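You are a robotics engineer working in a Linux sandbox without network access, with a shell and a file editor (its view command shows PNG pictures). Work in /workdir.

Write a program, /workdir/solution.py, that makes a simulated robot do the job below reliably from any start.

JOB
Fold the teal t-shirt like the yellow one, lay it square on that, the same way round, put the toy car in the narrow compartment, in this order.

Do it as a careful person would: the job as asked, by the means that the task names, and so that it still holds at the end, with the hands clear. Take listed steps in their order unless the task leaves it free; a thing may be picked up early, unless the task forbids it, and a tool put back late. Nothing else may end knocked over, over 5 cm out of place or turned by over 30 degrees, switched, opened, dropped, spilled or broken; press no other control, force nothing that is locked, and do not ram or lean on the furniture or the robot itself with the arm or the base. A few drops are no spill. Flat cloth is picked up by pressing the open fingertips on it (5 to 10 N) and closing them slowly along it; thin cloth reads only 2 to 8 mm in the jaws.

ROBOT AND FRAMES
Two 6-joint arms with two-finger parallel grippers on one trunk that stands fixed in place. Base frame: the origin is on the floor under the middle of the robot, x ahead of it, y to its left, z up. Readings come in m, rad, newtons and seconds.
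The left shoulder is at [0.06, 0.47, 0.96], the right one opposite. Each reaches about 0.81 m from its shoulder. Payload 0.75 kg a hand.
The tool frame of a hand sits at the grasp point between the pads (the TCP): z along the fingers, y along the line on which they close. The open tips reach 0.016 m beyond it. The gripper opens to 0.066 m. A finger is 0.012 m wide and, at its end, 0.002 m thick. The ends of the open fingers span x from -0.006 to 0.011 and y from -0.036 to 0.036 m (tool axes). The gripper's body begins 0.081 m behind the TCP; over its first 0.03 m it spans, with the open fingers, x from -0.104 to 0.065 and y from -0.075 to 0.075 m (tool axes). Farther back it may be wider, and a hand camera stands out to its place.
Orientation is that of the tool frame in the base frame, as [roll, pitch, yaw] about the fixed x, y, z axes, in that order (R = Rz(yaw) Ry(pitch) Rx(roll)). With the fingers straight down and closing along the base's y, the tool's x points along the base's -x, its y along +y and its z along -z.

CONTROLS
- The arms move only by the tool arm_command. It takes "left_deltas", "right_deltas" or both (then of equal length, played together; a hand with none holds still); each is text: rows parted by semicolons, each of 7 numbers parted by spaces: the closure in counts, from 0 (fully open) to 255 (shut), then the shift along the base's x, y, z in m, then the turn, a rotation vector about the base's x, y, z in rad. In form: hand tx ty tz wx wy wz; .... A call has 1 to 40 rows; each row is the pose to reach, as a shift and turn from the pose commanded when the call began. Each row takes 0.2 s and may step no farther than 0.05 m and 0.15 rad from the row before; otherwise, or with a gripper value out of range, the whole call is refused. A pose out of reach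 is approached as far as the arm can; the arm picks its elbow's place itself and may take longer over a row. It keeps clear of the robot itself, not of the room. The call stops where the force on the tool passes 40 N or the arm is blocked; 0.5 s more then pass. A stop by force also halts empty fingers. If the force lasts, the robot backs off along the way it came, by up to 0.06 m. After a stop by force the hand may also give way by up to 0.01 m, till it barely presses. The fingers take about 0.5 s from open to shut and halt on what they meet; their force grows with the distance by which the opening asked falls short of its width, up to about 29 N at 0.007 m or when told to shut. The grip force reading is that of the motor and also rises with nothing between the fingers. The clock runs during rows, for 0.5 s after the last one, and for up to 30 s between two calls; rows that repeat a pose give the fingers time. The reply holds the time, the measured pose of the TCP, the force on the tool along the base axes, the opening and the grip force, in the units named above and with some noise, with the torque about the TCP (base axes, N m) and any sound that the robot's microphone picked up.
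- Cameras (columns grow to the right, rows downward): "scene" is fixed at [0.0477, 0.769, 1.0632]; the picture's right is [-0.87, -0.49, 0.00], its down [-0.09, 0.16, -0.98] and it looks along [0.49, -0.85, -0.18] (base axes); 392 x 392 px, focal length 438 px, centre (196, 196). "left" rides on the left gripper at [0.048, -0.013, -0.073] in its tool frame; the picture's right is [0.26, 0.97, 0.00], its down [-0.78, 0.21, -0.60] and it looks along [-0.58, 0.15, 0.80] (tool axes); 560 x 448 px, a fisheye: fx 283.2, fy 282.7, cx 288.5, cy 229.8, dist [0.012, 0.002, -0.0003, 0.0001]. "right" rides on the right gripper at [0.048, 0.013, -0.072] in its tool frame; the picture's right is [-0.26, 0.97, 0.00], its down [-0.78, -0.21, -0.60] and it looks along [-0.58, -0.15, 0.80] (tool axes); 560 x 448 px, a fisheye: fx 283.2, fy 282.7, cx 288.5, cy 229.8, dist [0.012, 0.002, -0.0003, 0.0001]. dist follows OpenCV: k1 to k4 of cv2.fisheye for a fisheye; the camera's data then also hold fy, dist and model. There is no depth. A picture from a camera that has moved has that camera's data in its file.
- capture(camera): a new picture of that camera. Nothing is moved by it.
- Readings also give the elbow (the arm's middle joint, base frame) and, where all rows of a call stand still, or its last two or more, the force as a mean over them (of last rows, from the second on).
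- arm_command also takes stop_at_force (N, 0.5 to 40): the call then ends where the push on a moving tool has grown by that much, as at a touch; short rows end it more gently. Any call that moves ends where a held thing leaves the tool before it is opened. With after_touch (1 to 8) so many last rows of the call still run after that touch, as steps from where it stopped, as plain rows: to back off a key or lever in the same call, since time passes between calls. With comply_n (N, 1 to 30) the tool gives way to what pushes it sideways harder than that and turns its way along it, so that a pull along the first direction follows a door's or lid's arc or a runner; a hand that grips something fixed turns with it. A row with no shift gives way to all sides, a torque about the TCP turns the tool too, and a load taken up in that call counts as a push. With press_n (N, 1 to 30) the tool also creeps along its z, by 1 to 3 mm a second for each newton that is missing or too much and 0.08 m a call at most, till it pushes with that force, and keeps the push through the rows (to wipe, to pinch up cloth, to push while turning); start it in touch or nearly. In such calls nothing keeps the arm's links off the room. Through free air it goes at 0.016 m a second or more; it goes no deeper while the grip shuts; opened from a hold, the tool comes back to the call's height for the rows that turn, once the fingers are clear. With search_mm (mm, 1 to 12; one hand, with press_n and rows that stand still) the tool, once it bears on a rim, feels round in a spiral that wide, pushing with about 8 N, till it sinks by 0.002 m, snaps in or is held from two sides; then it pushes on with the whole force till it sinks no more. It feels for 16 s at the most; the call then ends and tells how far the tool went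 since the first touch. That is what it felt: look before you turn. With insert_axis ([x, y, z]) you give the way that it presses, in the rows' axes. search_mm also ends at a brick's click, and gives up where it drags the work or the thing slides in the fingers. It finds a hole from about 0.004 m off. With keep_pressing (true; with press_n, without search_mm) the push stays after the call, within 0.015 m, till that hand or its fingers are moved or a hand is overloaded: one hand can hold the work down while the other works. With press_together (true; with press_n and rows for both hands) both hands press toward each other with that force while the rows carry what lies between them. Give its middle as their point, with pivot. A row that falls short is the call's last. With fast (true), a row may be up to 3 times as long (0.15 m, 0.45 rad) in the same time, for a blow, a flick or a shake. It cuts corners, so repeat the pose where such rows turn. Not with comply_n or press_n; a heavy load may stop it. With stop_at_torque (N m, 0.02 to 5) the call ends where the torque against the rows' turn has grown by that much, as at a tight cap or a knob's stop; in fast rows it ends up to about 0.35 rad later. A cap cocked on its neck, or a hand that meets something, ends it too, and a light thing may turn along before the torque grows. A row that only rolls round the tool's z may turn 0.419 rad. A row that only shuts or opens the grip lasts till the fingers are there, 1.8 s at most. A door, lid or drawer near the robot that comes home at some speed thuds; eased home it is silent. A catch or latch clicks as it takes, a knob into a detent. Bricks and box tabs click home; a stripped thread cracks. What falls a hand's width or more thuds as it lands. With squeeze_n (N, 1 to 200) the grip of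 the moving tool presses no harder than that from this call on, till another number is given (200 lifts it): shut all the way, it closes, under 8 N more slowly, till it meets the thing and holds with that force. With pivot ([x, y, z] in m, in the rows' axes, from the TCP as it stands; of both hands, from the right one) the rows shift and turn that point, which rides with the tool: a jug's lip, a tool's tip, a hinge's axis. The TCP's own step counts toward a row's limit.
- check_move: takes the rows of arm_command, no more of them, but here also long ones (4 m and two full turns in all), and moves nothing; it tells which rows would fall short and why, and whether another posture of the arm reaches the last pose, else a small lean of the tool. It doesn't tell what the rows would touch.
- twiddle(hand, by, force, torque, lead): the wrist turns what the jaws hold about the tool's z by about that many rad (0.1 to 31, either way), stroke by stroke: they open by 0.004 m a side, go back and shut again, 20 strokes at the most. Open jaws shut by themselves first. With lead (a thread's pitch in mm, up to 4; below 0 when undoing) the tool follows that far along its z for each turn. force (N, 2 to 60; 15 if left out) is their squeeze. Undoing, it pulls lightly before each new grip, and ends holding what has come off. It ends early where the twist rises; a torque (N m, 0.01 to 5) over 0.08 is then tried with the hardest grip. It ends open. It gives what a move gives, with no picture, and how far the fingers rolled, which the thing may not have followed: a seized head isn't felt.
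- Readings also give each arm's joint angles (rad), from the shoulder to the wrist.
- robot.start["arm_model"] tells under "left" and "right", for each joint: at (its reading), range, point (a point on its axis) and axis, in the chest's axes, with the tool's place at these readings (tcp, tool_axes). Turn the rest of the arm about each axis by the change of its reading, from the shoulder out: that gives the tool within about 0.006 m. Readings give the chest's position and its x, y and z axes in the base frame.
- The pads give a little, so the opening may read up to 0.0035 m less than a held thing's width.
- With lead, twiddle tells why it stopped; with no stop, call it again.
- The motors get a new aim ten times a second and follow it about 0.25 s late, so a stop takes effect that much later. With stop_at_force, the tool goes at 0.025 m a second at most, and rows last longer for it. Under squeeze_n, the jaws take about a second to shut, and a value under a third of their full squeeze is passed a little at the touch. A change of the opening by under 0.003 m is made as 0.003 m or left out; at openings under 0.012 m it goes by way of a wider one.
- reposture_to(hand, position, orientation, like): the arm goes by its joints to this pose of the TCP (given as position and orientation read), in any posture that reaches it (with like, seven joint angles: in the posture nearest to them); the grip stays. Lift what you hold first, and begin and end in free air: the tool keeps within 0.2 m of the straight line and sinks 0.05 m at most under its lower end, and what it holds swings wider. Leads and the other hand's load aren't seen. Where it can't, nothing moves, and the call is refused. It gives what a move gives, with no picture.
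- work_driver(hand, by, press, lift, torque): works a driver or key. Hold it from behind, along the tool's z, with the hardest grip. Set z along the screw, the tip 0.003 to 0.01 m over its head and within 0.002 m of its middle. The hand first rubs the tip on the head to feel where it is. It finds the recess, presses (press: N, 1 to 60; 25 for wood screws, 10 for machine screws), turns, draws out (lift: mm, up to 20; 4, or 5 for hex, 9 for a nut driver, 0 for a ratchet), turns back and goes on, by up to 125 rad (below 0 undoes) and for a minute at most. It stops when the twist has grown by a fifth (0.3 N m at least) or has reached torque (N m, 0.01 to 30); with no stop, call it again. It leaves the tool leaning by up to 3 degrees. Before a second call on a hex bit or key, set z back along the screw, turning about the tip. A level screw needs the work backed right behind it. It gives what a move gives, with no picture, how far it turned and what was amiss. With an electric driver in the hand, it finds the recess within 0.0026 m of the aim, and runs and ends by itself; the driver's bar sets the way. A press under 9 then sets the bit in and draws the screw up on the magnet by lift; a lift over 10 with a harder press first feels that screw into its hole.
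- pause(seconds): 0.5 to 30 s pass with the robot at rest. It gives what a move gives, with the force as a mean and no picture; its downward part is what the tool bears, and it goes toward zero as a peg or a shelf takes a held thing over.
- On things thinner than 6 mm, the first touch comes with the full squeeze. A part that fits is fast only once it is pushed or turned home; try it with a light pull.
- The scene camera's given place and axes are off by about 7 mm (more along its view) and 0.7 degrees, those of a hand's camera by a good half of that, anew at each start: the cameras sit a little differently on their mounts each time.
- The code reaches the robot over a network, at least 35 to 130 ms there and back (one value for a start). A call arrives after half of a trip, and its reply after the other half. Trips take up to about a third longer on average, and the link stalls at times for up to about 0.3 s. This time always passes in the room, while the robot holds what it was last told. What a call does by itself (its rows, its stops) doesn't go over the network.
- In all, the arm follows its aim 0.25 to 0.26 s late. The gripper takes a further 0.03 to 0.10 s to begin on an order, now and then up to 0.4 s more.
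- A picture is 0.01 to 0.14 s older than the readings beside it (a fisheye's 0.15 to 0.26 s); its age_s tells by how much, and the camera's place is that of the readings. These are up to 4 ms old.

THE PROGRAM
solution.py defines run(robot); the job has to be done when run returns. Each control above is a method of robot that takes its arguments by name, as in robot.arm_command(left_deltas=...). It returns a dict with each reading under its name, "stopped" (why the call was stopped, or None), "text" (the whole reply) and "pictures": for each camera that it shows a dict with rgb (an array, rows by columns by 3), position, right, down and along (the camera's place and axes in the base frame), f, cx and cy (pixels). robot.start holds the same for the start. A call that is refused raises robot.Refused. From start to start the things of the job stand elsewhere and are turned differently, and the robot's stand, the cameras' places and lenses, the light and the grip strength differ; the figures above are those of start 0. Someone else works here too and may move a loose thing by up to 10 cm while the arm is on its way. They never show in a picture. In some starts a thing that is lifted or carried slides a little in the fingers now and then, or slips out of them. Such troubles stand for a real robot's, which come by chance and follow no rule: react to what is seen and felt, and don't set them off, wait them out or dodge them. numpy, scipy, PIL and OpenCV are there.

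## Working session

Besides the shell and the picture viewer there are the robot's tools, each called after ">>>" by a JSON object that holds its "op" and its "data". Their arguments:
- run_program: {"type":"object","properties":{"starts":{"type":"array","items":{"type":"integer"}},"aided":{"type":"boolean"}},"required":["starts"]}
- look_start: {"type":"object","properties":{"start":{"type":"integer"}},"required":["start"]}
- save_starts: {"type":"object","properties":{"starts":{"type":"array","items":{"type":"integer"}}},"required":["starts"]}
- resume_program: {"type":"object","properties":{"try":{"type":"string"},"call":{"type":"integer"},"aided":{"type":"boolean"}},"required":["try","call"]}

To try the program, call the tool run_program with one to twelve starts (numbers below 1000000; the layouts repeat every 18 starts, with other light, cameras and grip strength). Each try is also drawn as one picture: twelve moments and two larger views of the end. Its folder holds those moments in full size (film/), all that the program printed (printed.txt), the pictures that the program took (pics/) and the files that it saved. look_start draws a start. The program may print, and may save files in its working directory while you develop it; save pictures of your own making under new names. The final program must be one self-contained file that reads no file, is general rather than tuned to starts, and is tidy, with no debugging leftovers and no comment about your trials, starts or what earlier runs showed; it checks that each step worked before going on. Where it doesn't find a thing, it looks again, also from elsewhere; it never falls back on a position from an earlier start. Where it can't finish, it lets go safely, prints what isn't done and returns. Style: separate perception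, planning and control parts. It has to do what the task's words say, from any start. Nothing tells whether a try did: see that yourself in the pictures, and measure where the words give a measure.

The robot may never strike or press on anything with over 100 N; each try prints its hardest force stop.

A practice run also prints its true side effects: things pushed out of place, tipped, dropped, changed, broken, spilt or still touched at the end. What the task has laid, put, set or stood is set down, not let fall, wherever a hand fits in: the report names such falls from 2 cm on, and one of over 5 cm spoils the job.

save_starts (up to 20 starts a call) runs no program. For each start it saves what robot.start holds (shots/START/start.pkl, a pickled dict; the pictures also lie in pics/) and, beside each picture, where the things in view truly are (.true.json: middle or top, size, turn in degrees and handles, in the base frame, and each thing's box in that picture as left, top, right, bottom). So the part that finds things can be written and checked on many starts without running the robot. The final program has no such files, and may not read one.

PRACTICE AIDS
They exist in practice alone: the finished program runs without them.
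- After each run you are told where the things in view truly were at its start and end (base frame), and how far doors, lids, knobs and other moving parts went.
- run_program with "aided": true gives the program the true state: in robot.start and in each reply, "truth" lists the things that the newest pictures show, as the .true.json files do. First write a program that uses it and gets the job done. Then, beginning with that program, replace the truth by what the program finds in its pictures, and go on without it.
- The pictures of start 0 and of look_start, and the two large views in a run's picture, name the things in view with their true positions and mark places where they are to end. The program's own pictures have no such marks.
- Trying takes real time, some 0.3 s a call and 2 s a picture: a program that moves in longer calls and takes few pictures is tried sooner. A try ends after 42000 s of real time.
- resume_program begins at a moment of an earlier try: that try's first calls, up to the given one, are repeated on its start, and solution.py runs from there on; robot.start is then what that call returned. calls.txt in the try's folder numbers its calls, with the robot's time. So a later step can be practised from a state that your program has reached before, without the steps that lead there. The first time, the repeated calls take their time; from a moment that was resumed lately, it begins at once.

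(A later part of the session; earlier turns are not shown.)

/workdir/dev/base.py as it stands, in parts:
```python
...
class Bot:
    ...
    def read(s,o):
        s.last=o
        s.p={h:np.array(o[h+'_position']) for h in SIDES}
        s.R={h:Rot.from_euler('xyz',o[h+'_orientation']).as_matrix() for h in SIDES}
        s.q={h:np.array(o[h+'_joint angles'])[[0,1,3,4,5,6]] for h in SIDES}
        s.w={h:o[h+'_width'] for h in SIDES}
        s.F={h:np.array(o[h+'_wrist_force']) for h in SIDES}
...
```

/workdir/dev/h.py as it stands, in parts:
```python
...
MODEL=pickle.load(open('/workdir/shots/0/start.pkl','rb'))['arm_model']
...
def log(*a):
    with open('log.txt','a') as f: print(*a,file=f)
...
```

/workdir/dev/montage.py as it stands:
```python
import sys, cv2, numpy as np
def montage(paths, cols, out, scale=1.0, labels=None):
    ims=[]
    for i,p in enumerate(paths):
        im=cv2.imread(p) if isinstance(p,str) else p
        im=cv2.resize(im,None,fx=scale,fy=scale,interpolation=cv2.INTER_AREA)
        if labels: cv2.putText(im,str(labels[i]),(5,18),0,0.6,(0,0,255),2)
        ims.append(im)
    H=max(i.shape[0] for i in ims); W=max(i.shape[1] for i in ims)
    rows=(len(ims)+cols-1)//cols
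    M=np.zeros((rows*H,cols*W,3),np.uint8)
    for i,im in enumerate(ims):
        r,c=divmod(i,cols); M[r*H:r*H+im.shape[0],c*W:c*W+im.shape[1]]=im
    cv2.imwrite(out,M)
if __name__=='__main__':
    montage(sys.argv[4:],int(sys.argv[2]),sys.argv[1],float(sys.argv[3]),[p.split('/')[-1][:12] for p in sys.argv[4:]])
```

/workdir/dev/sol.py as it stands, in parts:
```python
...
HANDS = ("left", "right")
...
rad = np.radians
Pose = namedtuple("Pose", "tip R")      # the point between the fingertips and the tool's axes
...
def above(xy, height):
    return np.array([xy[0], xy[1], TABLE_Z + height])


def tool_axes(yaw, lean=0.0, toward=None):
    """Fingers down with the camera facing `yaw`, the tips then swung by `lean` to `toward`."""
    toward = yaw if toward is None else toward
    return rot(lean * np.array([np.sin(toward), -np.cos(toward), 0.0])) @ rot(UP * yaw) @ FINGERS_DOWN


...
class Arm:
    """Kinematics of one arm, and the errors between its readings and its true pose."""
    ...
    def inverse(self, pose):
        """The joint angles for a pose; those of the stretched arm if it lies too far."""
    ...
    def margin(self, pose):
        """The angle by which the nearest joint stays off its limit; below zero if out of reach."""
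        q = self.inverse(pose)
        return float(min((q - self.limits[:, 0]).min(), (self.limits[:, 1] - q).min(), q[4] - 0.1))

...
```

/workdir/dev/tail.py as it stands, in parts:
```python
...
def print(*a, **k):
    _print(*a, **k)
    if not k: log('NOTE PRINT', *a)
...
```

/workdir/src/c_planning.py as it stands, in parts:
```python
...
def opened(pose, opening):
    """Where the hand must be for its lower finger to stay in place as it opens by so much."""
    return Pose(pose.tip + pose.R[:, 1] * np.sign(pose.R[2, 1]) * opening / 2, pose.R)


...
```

View /workdir/dev/t.png

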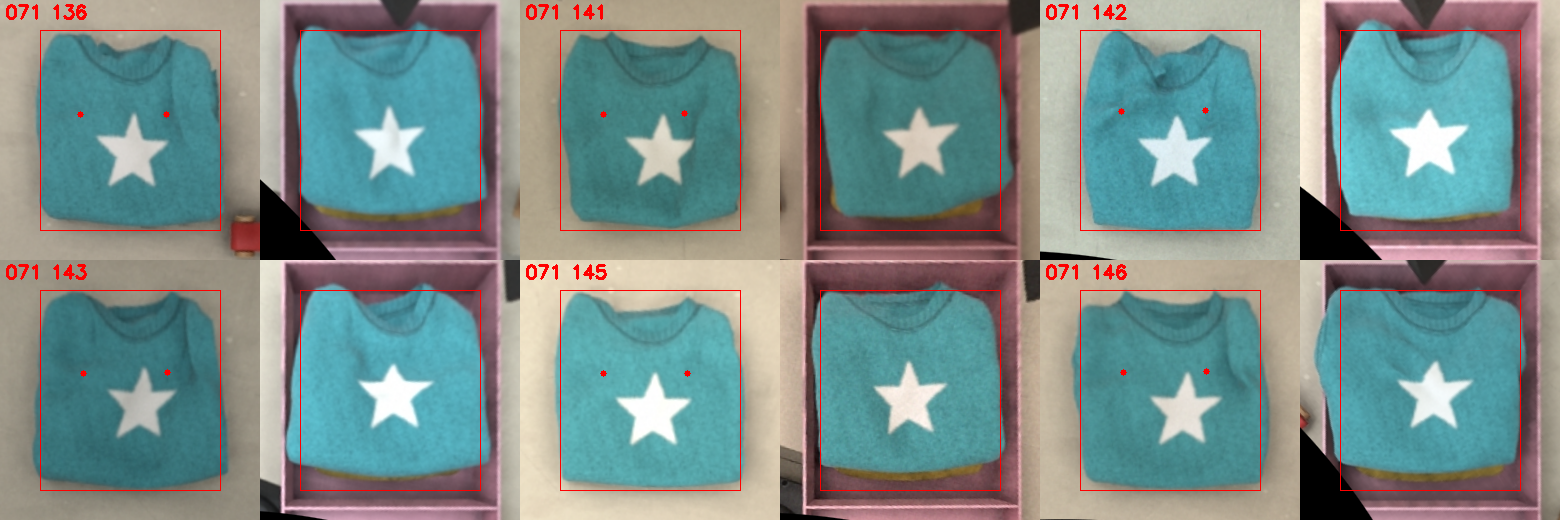

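```bash
cd /workdir/dev && cat > t_mg.py <<'EOF'
import glob,re,os,sys,numpy as np
for d in sum((sorted(glob.glob('/workdir/runs/'+p+'*')) for p in sys.argv[1].split(',')),[]):
    L=open(d+'/log.txt').read().splitlines(); step=None; out=[]
    def g(l):
        m=re.search(r'(left|right) tip=\[(.*?)\] e=\[(.*?)\].* m=(\S+) F=(.*)',l)
        return m and (m[1],float(m[4]),np.linalg.norm(eval(m[5])),float(m[3].split()[2]))
    for i,l in enumerate(L):
        if l.startswith('NOTE STEP'): step=l.split()[2]
        if 'NOTE SCOOP' in l:
            a=[x for x in map(g,L[i-8:i]) if x and x[0]=='right']; b=[x for x in map(g,L[i+1:i+7]) if x and x[0]==('left' if step=='lay_on_pile' else 'right')]
            out.append(step[:4]+' R '+' '.join(f'{x[1]:.2f}/{x[2]:.0f}' for x in a[1:])+f' z{a[1][3]:.0f} then '+' '.join(f'{x[1]:.2f}/{x[2]:.0f}' for x in b[:2]))
    print(os.path.basename(d)[-3:],' | '.join(out[:3]))
EOF
python3 t_mg.py 061_,062_,071_; python3 - <<'EOF'
from h import *
A={h:Arm(MODEL[h],np.array([0,0,0.96])) for h in HANDS}; a=A['right']; print(a.limits.T,a.lengths,a.shoulder,a.bend)
for lean in (40,45,49):
  for tw in (60,52,44):
    R=tool_axes(rad(-30),rad(lean),rad(tw))
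    for y in (0.015,0.085):
        P=opened(Pose(above((0.505,y),0.003),R),0.06); print(lean,tw,y,a.inverse(P).round(2),round(a.margin(P),2))
a=A['left']
for lean in (49,53,57):
  for tw in (-62,):
    R=tool_axes(rad(28),rad(lean),rad(tw)); P=Pose(above((0.445,-0.175),0.066),R); print(lean,a.inverse(P).round(2),round(a.margin(P),2),round(a.margin(opened(P,0.023)),2))
EOF
```

```text
111 fold R 0.12/30 0.13/18 0.16/16 z7 then 0.11/8 0.11/7 | lay_ R 0.24/28 0.09/31 0.12/20 z5 then 0.10/7 0.05/31 | fold R 0.16/32 0.17/24 0.19/26 z7 then 0.10/7 0.11/7
112 fold R 0.27/23 0.18/22 0.19/21 z8 then 0.10/6 0.10/8 | lay_ R 0.23/23 0.08/27 0.12/25 z9 then 0.07/27 0.02/33
113 fold R 0.16/20 0.17/21 0.19/8 z3 then 0.11/7 0.11/9 | lay_ R 0.21/21 0.02/30 0.07/18 z3 then 0.10/9 0.06/29
114 fold R 0.15/20 0.15/19 0.17/17 z1 then 0.10/9 0.11/12 | lay_ R 0.21/30 0.07/32 0.11/17 z3 then 0.00/11 -0.10/16
115 fold R 0.20/22 0.21/21 0.23/11 z5 then 0.10/23 0.11/16 | lay_ R 0.22/28 0.12/28 0.15/26 z5 then 0.08/7 0.04/34
116 fold R 0.23/27 0.17/30 0.18/21 z4 then 0.11/8 0.11/13 | lay_ R 0.21/25 0.05/34 0.09/20 z4 then 0.06/10 0.01/32
117 fold R 0.27/27 0.23/23 0.24/23 z4 then 0.11/17 0.12/8 | lay_ R 0.21/27 0.03/33 0.07/25 z5 then 0.07/5 0.02/29
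118 fold R 0.26/27 0.17/26 0.18/19 z5 then 0.11/11 0.12/21 | lay_ R 0.14/30 0.08/34 0.11/28 z7 then 0.10/8 0.05/30
119 fold R -0.03/20 -0.03/26 0.03/15 z4 then 0.11/7 0.12/24 | lay_ R 0.07/25 0.08/30 0.10/14 z5 then 0.10/21 0.05/32
120 fold R 0.15/26 0.16/19 0.18/10 z7 then 0.11/13 0.12/17 | lay_ R 0.21/25 0.05/31 0.09/27 z5 then 0.04/14 -0.03/28
121 fold R 0.23/24 0.17/22 0.18/23 z5 then 0.11/7 0.11/7 | lay_ R 0.21/25 0.04/30 0.08/20 z4 then 0.05/9 -0.01/18
122 fold R 0.12/21 0.12/19 0.14/18 z2 then 0.10/12 0.11/6 | lay_ R 0.23/24 0.11/31 0.14/25 z3 then 0.10/20 0.04/29
123 fold R 0.17/25 0.17/24 0.19/17 z5 then 0.11/15 0.12/26 | lay_ R 0.23/24 0.09/27 0.12/15 z5 then 0.10/14 0.06/30
124 fold R 0.13/20 0.13/21 0.16/18 z1 then 0.11/6 0.11/12 | lay_ R 0.22/27 0.09/28 0.12/21 z3 then 0.11/8 0.07/29
125 fold R 0.28/26 0.25/26 0.26/19 z7 then 0.10/25 0.12/24 | lay_ R 0.09/26 0.08/29 0.10/21 z8 then 0.01/18 -0.06/6
126 fold R 0.24/22 0.17/22 0.18/20 z6 then 0.10/8 0.11/8 | lay_ R 0.22/23 0.07/26 0.11/23 z5 then 0.02/20 -0.05/33
127 fold R 0.20/23 0.17/28 0.18/21 z5 then 0.10/8 0.11/11 | lay_ R 0.23/25 0.05/31 0.09/25 z5 then 0.04/9 -0.02/25
128 fold R 0.20/22 0.21/20 0.23/18 z3 then 0.11/7 0.11/10 | lay_ R 0.21/26 0.07/28 0.10/21 z5 then 0.10/30 0.06/34
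129 fold R 0.17/27 0.18/19 0.21/19 z6 then 0.12/6 0.12/16 | lay_ R 0.11/26 0.06/31 0.09/8 z7 then 0.10/14 0.06/32
130 fold R 0.26/18 0.16/23 0.17/13 z2 then 0.10/6 0.11/10 | lay_ R 0.21/23 0.04/30 0.08/26 z2 then 0.05/6 -0.00/29
131 fold R 0.17/19 0.18/20 0.19/14 z3 then 0.11/16 0.12/8 | lay_ R 0.20/22 0.06/31 0.10/25 z3 then 0.10/11 0.07/26
132 fold R 0.12/16 0.12/21 0.15/20 z-3 then 0.10/8 0.11/7 | lay_ R 0.20/19 0.06/28 0.09/27 z-1 then 0.10/10 0.05/29
133 fold R 0.25/25 0.22/22 0.24/12 z5 then 0.10/16 0.11/20 | lay_ R 0.12/13 0.14/25 0.20/7 z-4 then 0.72/8 0.77/8 | lay_ R 0.16/24 0.11/29 0.13/26 z6 then 0.10/29 0.07/33
134 fold R 0.26/26 0.16/27 0.18/21 z4 then 0.11/19 0.12/10 | lay_ R 0.24/26 0.07/27 0.11/27 z4 then 0.09/8 0.05/32
135 fold R 0.22/23 0.22/25 0.22/17 z3 then 0.11/16 0.12/22 | lay_ R 0.01/23 0.01/32 0.06/20 z1 then 0.07/10
136 fold R 0.18/24 0.17/23 0.17/18 z4 then 0.11/8 0.11/24 | lay_ R 0.00/23 0.01/30 0.04/14 z4 then 0.10/11 0.06/31
137 fold R 0.09/20 0.09/19 0.10/13 z3 then 0.11/7 0.12/27 | lay_ R 0.01/20 0.01/19 z2 then 0.45/12 0.51/9
138 fold R -0.09/13 z0 then -0.01/11 0.11/8 | fold R -0.06/14 z0 then -0.02/10 0.14/8 | fold R -0.09/14 z0 then 0.00/12 0.11/7
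139 fold R 0.25/26 0.18/16 z7 then 0.23/10 0.28/6 | fold R 0.26/25 0.18/20 0.19/18 z7 then 0.10/28 0.11/8 | lay_ R 0.02/24 0.03/29 0.10/25 z8 then 0.02/8 -0.05/4
140 fold R -0.06/13 z0 then 0.01/10 0.12/7 | fold R -0.07/14 z0 then -0.00/12 0.13/7 | fold R -0.08/6 z0 then -0.01/7 0.13/7
141 fold R 0.14/19 0.11/20 0.12/16 z4 then 0.11/7 0.11/8 | lay_ R -0.02/19 -0.01/29 0.03/24 z4 then 0.05/23 -0.00/30
142 fold R 0.15/18 0.12/15 0.12/14 z2 then 0.11/18 0.12/23 | lay_ R 0.03/21 0.03/27 0.07/22 z4 then 0.10/8 0.06/29
143 fold R 0.20/26 0.19/21 0.19/14 z6 then 0.11/6 0.11/22 | lay_ R -0.01/27 -0.00/25 0.05/22 z7 then 0.04/25 -0.03/23
144 fold R 0.27/26 0.19/20 0.20/14 z5 then 0.10/7 0.11/8 | lay_ R 0.00/20 0.01/23 0.05/17 z6 then 0.42/13 0.42/7
145 fold R 0.15/25 0.16/13 z5 then 0.16/5 0.18/7 | fold R 0.19/22 0.17/24 0.18/17 z5 then 0.10/7 0.11/8 | lay_ R -0.03/24 -0.02/22 0.03/24 z6 then 0.02/18 -0.06/15
146 fold R 0.22/22 0.21/19 0.21/14 z3 then 0.11/23 0.12/24 | lay_ R 0.09/21 0.09/25 0.08/14 z4 then -0.01/15 -0.15/28
[[-3.0543 -1.8151  0.2961 -3.0543 -1.8326 -3.0543]
 [ 3.0543  1.2217  3.1067  3.0543  2.1991  3.0543]] (np.float64(0.30585828417749283), 0.30000376664302064, 0.1997177508385271) [ 0.06 -0.47  0.96] 0.1960765663128386
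40 60 0.015 [0.78 0.99 1.09 0.43 0.42 0.97] 0.23
40 60 0.085 [0.87 1.27 0.52 0.19 0.67 1.28] -0.05
40 52 0.015 [0.82 0.98 1.11 0.16 0.36 1.21] 0.24
40 52 0.085 [0.9  1.25 0.55 0.01 0.64 1.42] -0.03
40 44 0.015 [ 0.86  0.98  1.11 -0.16  0.36  1.51] 0.24
40 44 0.085 [ 0.93  1.27  0.52 -0.17  0.67  1.55] -0.05
45 60 0.015 [0.77 0.96 1.19 0.73 0.29 0.67] 0.19
45 60 0.085 [0.86 1.18 0.74 0.3  0.46 1.17] 0.04
45 52 0.015 [0.82 0.95 1.22 0.33 0.2  1.04] 0.1
45 52 0.085 [0.9  1.17 0.77 0.01 0.42 1.41] 0.05
45 44 0.015 [ 0.86  0.95  1.22 -0.33  0.2   1.68] 0.1
45 44 0.085 [ 0.94  1.18  0.74 -0.27  0.46  1.66] 0.04
49 60 0.015 [0.77 0.95 1.26 1.15 0.23 0.25] 0.13
49 60 0.085 [0.86 1.14 0.86 0.46 0.33 1.01] 0.08
49 52 0.015 [0.81 0.94 1.29 0.84 0.09 0.53] -0.01
49 52 0.085 [0.9  1.13 0.88 0.02 0.28 1.4 ] 0.09
49 44 0.015 [ 0.86  0.94  1.29 -0.84  0.09  2.19] -0.01
49 44 0.085 [ 0.94  1.14  0.86 -0.43  0.32  1.81] 0.08
49 [1.02 1.16 0.67 0.11 0.46 1.43] 0.06 0.02
53 [1.02 1.12 0.79 0.17 0.31 1.37] 0.1 0.07
57 [1.02 1.1  0.87 0.31 0.18 1.23] 0.08 0.11
```

```bash
cd /workdir; ls; ls dev; wc -l src/*.py; diff -r dev/src062 src | head -400
```

```text
cal
dev
pics
runs
shots
solution.py
src
start0
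__pycache__
b56.sh
b59.sh
b60.sh
b61.sh
b63.sh
b69.sh
ba.py
base.py
benches.pkl
build.sh
chk.py
crop.py
dry.py
ed.py
exp1.py
fric.py
g.sh
h.py
last.sh
layouts.py
lies
lines.py
m0.png
m12.png
m6.png
montage.py
ms.png
mv.py
necks0.pkl
necks1.pkl
ov.py
packets.py
packs.pkl
pairs
pick.py
queue.txt
raw.py
runviews.py
show.py
sol.py
src055
src056
src059
src060
src061
src062
src_old
steps.py
steps2.py
steps3.py
steps4.py
t.png
t1.png
t_b.py
t_ba.py
t_bias.py
t_cal.py
t_car.py
t_col.py
t_cr.py
t_end.py
t_hem.py
t_hm.py
t_kin.py
t_lies.py
t_lies2.py
t_m.py
t_m2.py
t_mg.py
t_neck.py
t_neck2.py
t_neck3.py
t_nk.py
t_o.py
t_os.py
t_pack.py
t_pack2.py
t_pack3.py
t_pair.py
t_park.py
t_plan.py
t_r.py
t_r2.py
t_rs.py
t_sc.py
t_span.py
t_strip.py
t_tab.py
t_th.py
t_w.py
t_w2.py
t_x.py
t_y.py
t_z.py
tail.py
top.py
tv.py
u.png
v.sh
viz.py
  204 src/a_geometry.py
  195 src/b1_calibration.py
  231 src/b2_things.py
  181 src/b3_shirt.py
  464 src/c_planning.py
  277 src/d_control.py
  443 src/e_task.py
 1995 total
diff -r dev/src062/c_planning.py src/c_planning.py
8a9
> MOST_LEAN = rad(49)     # leaning farther sideways, a hand would lie on the table
50c51
<     poses = [Pose(tip, tool_axes(yaw, lean + min(swing / 2, rad(9)), toward + sense * swing))
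---
>     poses = [Pose(tip, tool_axes(yaw, min(lean + swing / 2, lean + rad(9), MOST_LEAN), toward + sense * swing))
62c63
< def scooping(arm, edge, inward, yaw, depth, height, opening):
---
> def scooping(arm, scoop, depth, height, opening):
64,65c65,68
<     R = sidelong(arm, above(edge + along(inward) * 0.05, 0.015), yaw, nearer_way_round(yaw + np.pi / 2, inward)).R
<     return opened(Pose(above(edge + along(inward) * depth, height), R), opening)
---
>     toward = nearer_way_round(scoop.yaw + np.pi / 2, heading(scoop.inward))
>     farthest = above(scoop.edge + scoop.inward * (scoop.depth + 0.028), 0.015)
>     R = sidelong(arm, farthest, scoop.yaw, toward, MOST_LEAN).R
>     return opened(Pose(above(scoop.edge + scoop.inward * depth, height), R), opening)
268c271
< PACKET_Y, FLIP_SPREAD = 0.125, 0.006
---
> PACKET_Y, FLIP_SPREAD = 0.123, 0.006
270c273
< CARRY_SPAN = 0.11                       # fingertips this close together get the narrower lower half, too
---
> CARRY_TIPS = {"left": 0.051, "right": 0.04}         # how near the middle the fingertips go for carrying
273a277,278
> Scoop = namedtuple("Scoop", "edge inward depth yaw")    # how a finger goes under the cloth
> 
276,277c281
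<     """For each hand its edge, the heading that leads in from there, and its yaw."""
<     return {h: (edge, block.yaw - side * np.pi / 2, block.yaw + slants[h])
---
>     return {h: Scoop(edge, along(block.yaw - side * np.pi / 2), 0.022, block.yaw + slants[h])
280a285,295
> def flip_scoops(shirt, strip):
>     return side_scoops(strip, shirt.sides(strip, FLIP_HOLD - strip.size[0] / 2), SQUARELY)
> 
> 
> def carry_scoops(shirt, packet):
>     """Scoops so deep that they get the packet's narrower lower half, too."""
>     edges = shirt.sides(packet, packet.size[0] / 2 - CARRY_HOLD)
>     return {h: scoop._replace(depth=max(scoop.depth, dist(*edges) / 2 - CARRY_TIPS[h]))
>             for h, scoop in side_scoops(packet, edges, ASLANT).items()}
> 
> 
306c321
<     slid = np.clip(2.8 * (widths["left"] - widths["right"] - 0.0005), -0.009, 0.009)
---
>     slid = np.clip(0.003 + 3 * (widths["left"] - widths["right"]), -0.008, 0.016)
343c358
<     poses = [scooping(arm, *scoop, depth, 0.0, FULL_OPENING) for depth in (-0.016, 0.02)]
---
>     poses = [scooping(arm, scoop, depth, 0.0, FULL_OPENING) for depth in (-0.016, 0.02)]
diff -r dev/src062/d_control.py src/d_control.py
6c6
< SHUT, EMPTY_WIDTH, TWO_LAYERS, BOTH_HALVES = 0.0, 0.0007, 0.0016, 0.0042
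---
> SHUT, EMPTY_WIDTH, TWO_LAYERS, BOTH_HALVES = 0.0, 0.0007, 0.0016, 0.005
214,224c214,228
<     def scoop(self, edges, opening, depth=0.022, least=EMPTY_WIDTH):
<         """Slide the lower fingers under these edges and shut on all their layers, which are at `least` so thick."""
<         table = {h: 0.0 for h in edges}
< 
<         def poses(*places):
<             return {h: [scooping(self.arms[h], *edges[h], within, table[h] + height, width)
<                         for within, height, width in places] for h in edges}
< 
<         self.travel(opening, **poses((-0.02, 0.14, opening), (-0.018, 0.03, opening)))
<         self.move(0.006, **poses((-0.014, -0.002, opening)))
<         table = {h: self.pose(h).tip[2] - level[0].tip[2] for h, level in poses((0.0, 0.0, opening)).items()}
---
>     def scoop(self, scoops, opening, wanted=EMPTY_WIDTH):
>         """Slide the lower fingers under the cloth's edges and shut; a hand that gets less than wanted goes deeper.
> 
>         Gives how thick the cloth was that each hand got at first."""
>         table, widths = {h: 0.0 for h in HANDS}, [*np.linspace(opening, SHUT, 6), SHUT, SHUT, SHUT]
> 
>         def pose(hand, depth, height, width=opening):
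>             return scooping(self.arms[hand], scoops[hand], depth, table[hand] + height, width)
> 
>         def shutting(hand, deeper=0.0):
>             return [pose(hand, scoops[hand].depth + deeper, 0.0016 + 0.0007 * i, w) for i, w in enumerate(widths)]
> 
>         self.travel(opening, **{h: [pose(h, -0.02, 0.14), pose(h, -0.018, 0.03)] for h in HANDS})
>         self.move(0.006, **{h: pose(h, -0.014, -0.002) for h in HANDS})
>         table = {h: self.pose(h).tip[2] - pose(h, 0.0, 0.0).tip[2] for h in HANDS}
227,230c231,239
<         self.move(0.01, **poses((-0.014, 0.0, opening), (depth, 0.002, opening)))
<         widths = [*np.linspace(opening, SHUT, 6)[1:], SHUT, SHUT]
<         self.play(poses(*((depth, 0.003 + 0.0007 * i, w) for i, w in enumerate(widths[1:] + [SHUT]))), widths)
<         if min(self.width.values()) < least:
---
>         self.move(0.01, **{h: [pose(h, -0.014, 0.0), shutting(h)[0]] for h in HANDS})
>         self.play({h: shutting(h)[2:] for h in HANDS}, widths[1:-1])
>         first = dict(self.width)
>         thin = [h for h in HANDS if first[h] < wanted and self.arms[h].margin(shutting(h, 0.012)[0]) > -0.02]
>         if thin:
>             self.play({h: shutting(h)[4::-1] for h in thin}, widths[4::-1])
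>             self.move(0.01, **{h: shutting(h, 0.012)[0] for h in thin})
>             self.play({h: shutting(h, 0.012)[2:] for h in thin}, widths[1:-1])
>         if min(self.width.values()) < EMPTY_WIDTH:
233c242,243
<         self.holding.update({h: True for h in edges})
---
>         self.holding.update({h: True for h in HANDS})
>         return first
diff -r dev/src062/e_task.py src/e_task.py
25c25
<         self.surveys = self.liftings = self.failed_liftings = self.turnings = self.foldings = self.troubles = 0
---
>         self.surveys = self.liftings = self.failed_liftings = self.turnings = self.foldings = 0
29c29
<         self.troubles = 0
---
>         troubles = 0
34c34
<                 step, self.troubles = step(), 0
---
>                 step, troubles = step(), 0
38,41c38,41
<                 self.troubles += step != self.spread
<             if self.troubles > 2 and step in (self.fold_side, self.fold_across):
<                 step, self.troubles = self.start_again("it cannot be taken as it lies"), 0
<             if step is None or self.troubles > 5:
---
>                 troubles += step != self.spread
>             if troubles > 2 and step in (self.fold_side, self.fold_across):
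>                 step, troubles = self.start_again("it cannot be taken as it lies"), 0
>             if step is None or troubles > 5:
291c291
<         self.hands.scoop(side_scoops(strip, shirt.sides(strip, FLIP_HOLD - strip.size[0] / 2), SQUARELY), 0.045)
---
>         self.hands.scoop(flip_scoops(shirt, strip), 0.045)
312c312
<         scoops = side_scoops(packet, shirt.sides(packet, packet.size[0] / 2 - CARRY_HOLD), ASLANT)
---
>         scoops = carry_scoops(shirt, packet)
318,319c318
<         depth = max(dist(scoops["left"][0], scoops["right"][0]) - CARRY_SPAN, 0.044) / 2
<         self.hands.scoop(scoops, 0.064, depth, BOTH_HALVES if self.troubles < 2 else EMPTY_WIDTH)
---
>         widths = self.hands.scoop(scoops, 0.06, BOTH_HALVES)
321c320
<         self.hands.move(0.02, 0.08, **carrying(self.arms, packet, self.hands.held(), self.hands.width, self.pile))
---
>         self.hands.move(0.02, 0.08, **carrying(self.arms, packet, self.hands.held(), widths, self.pile))
```

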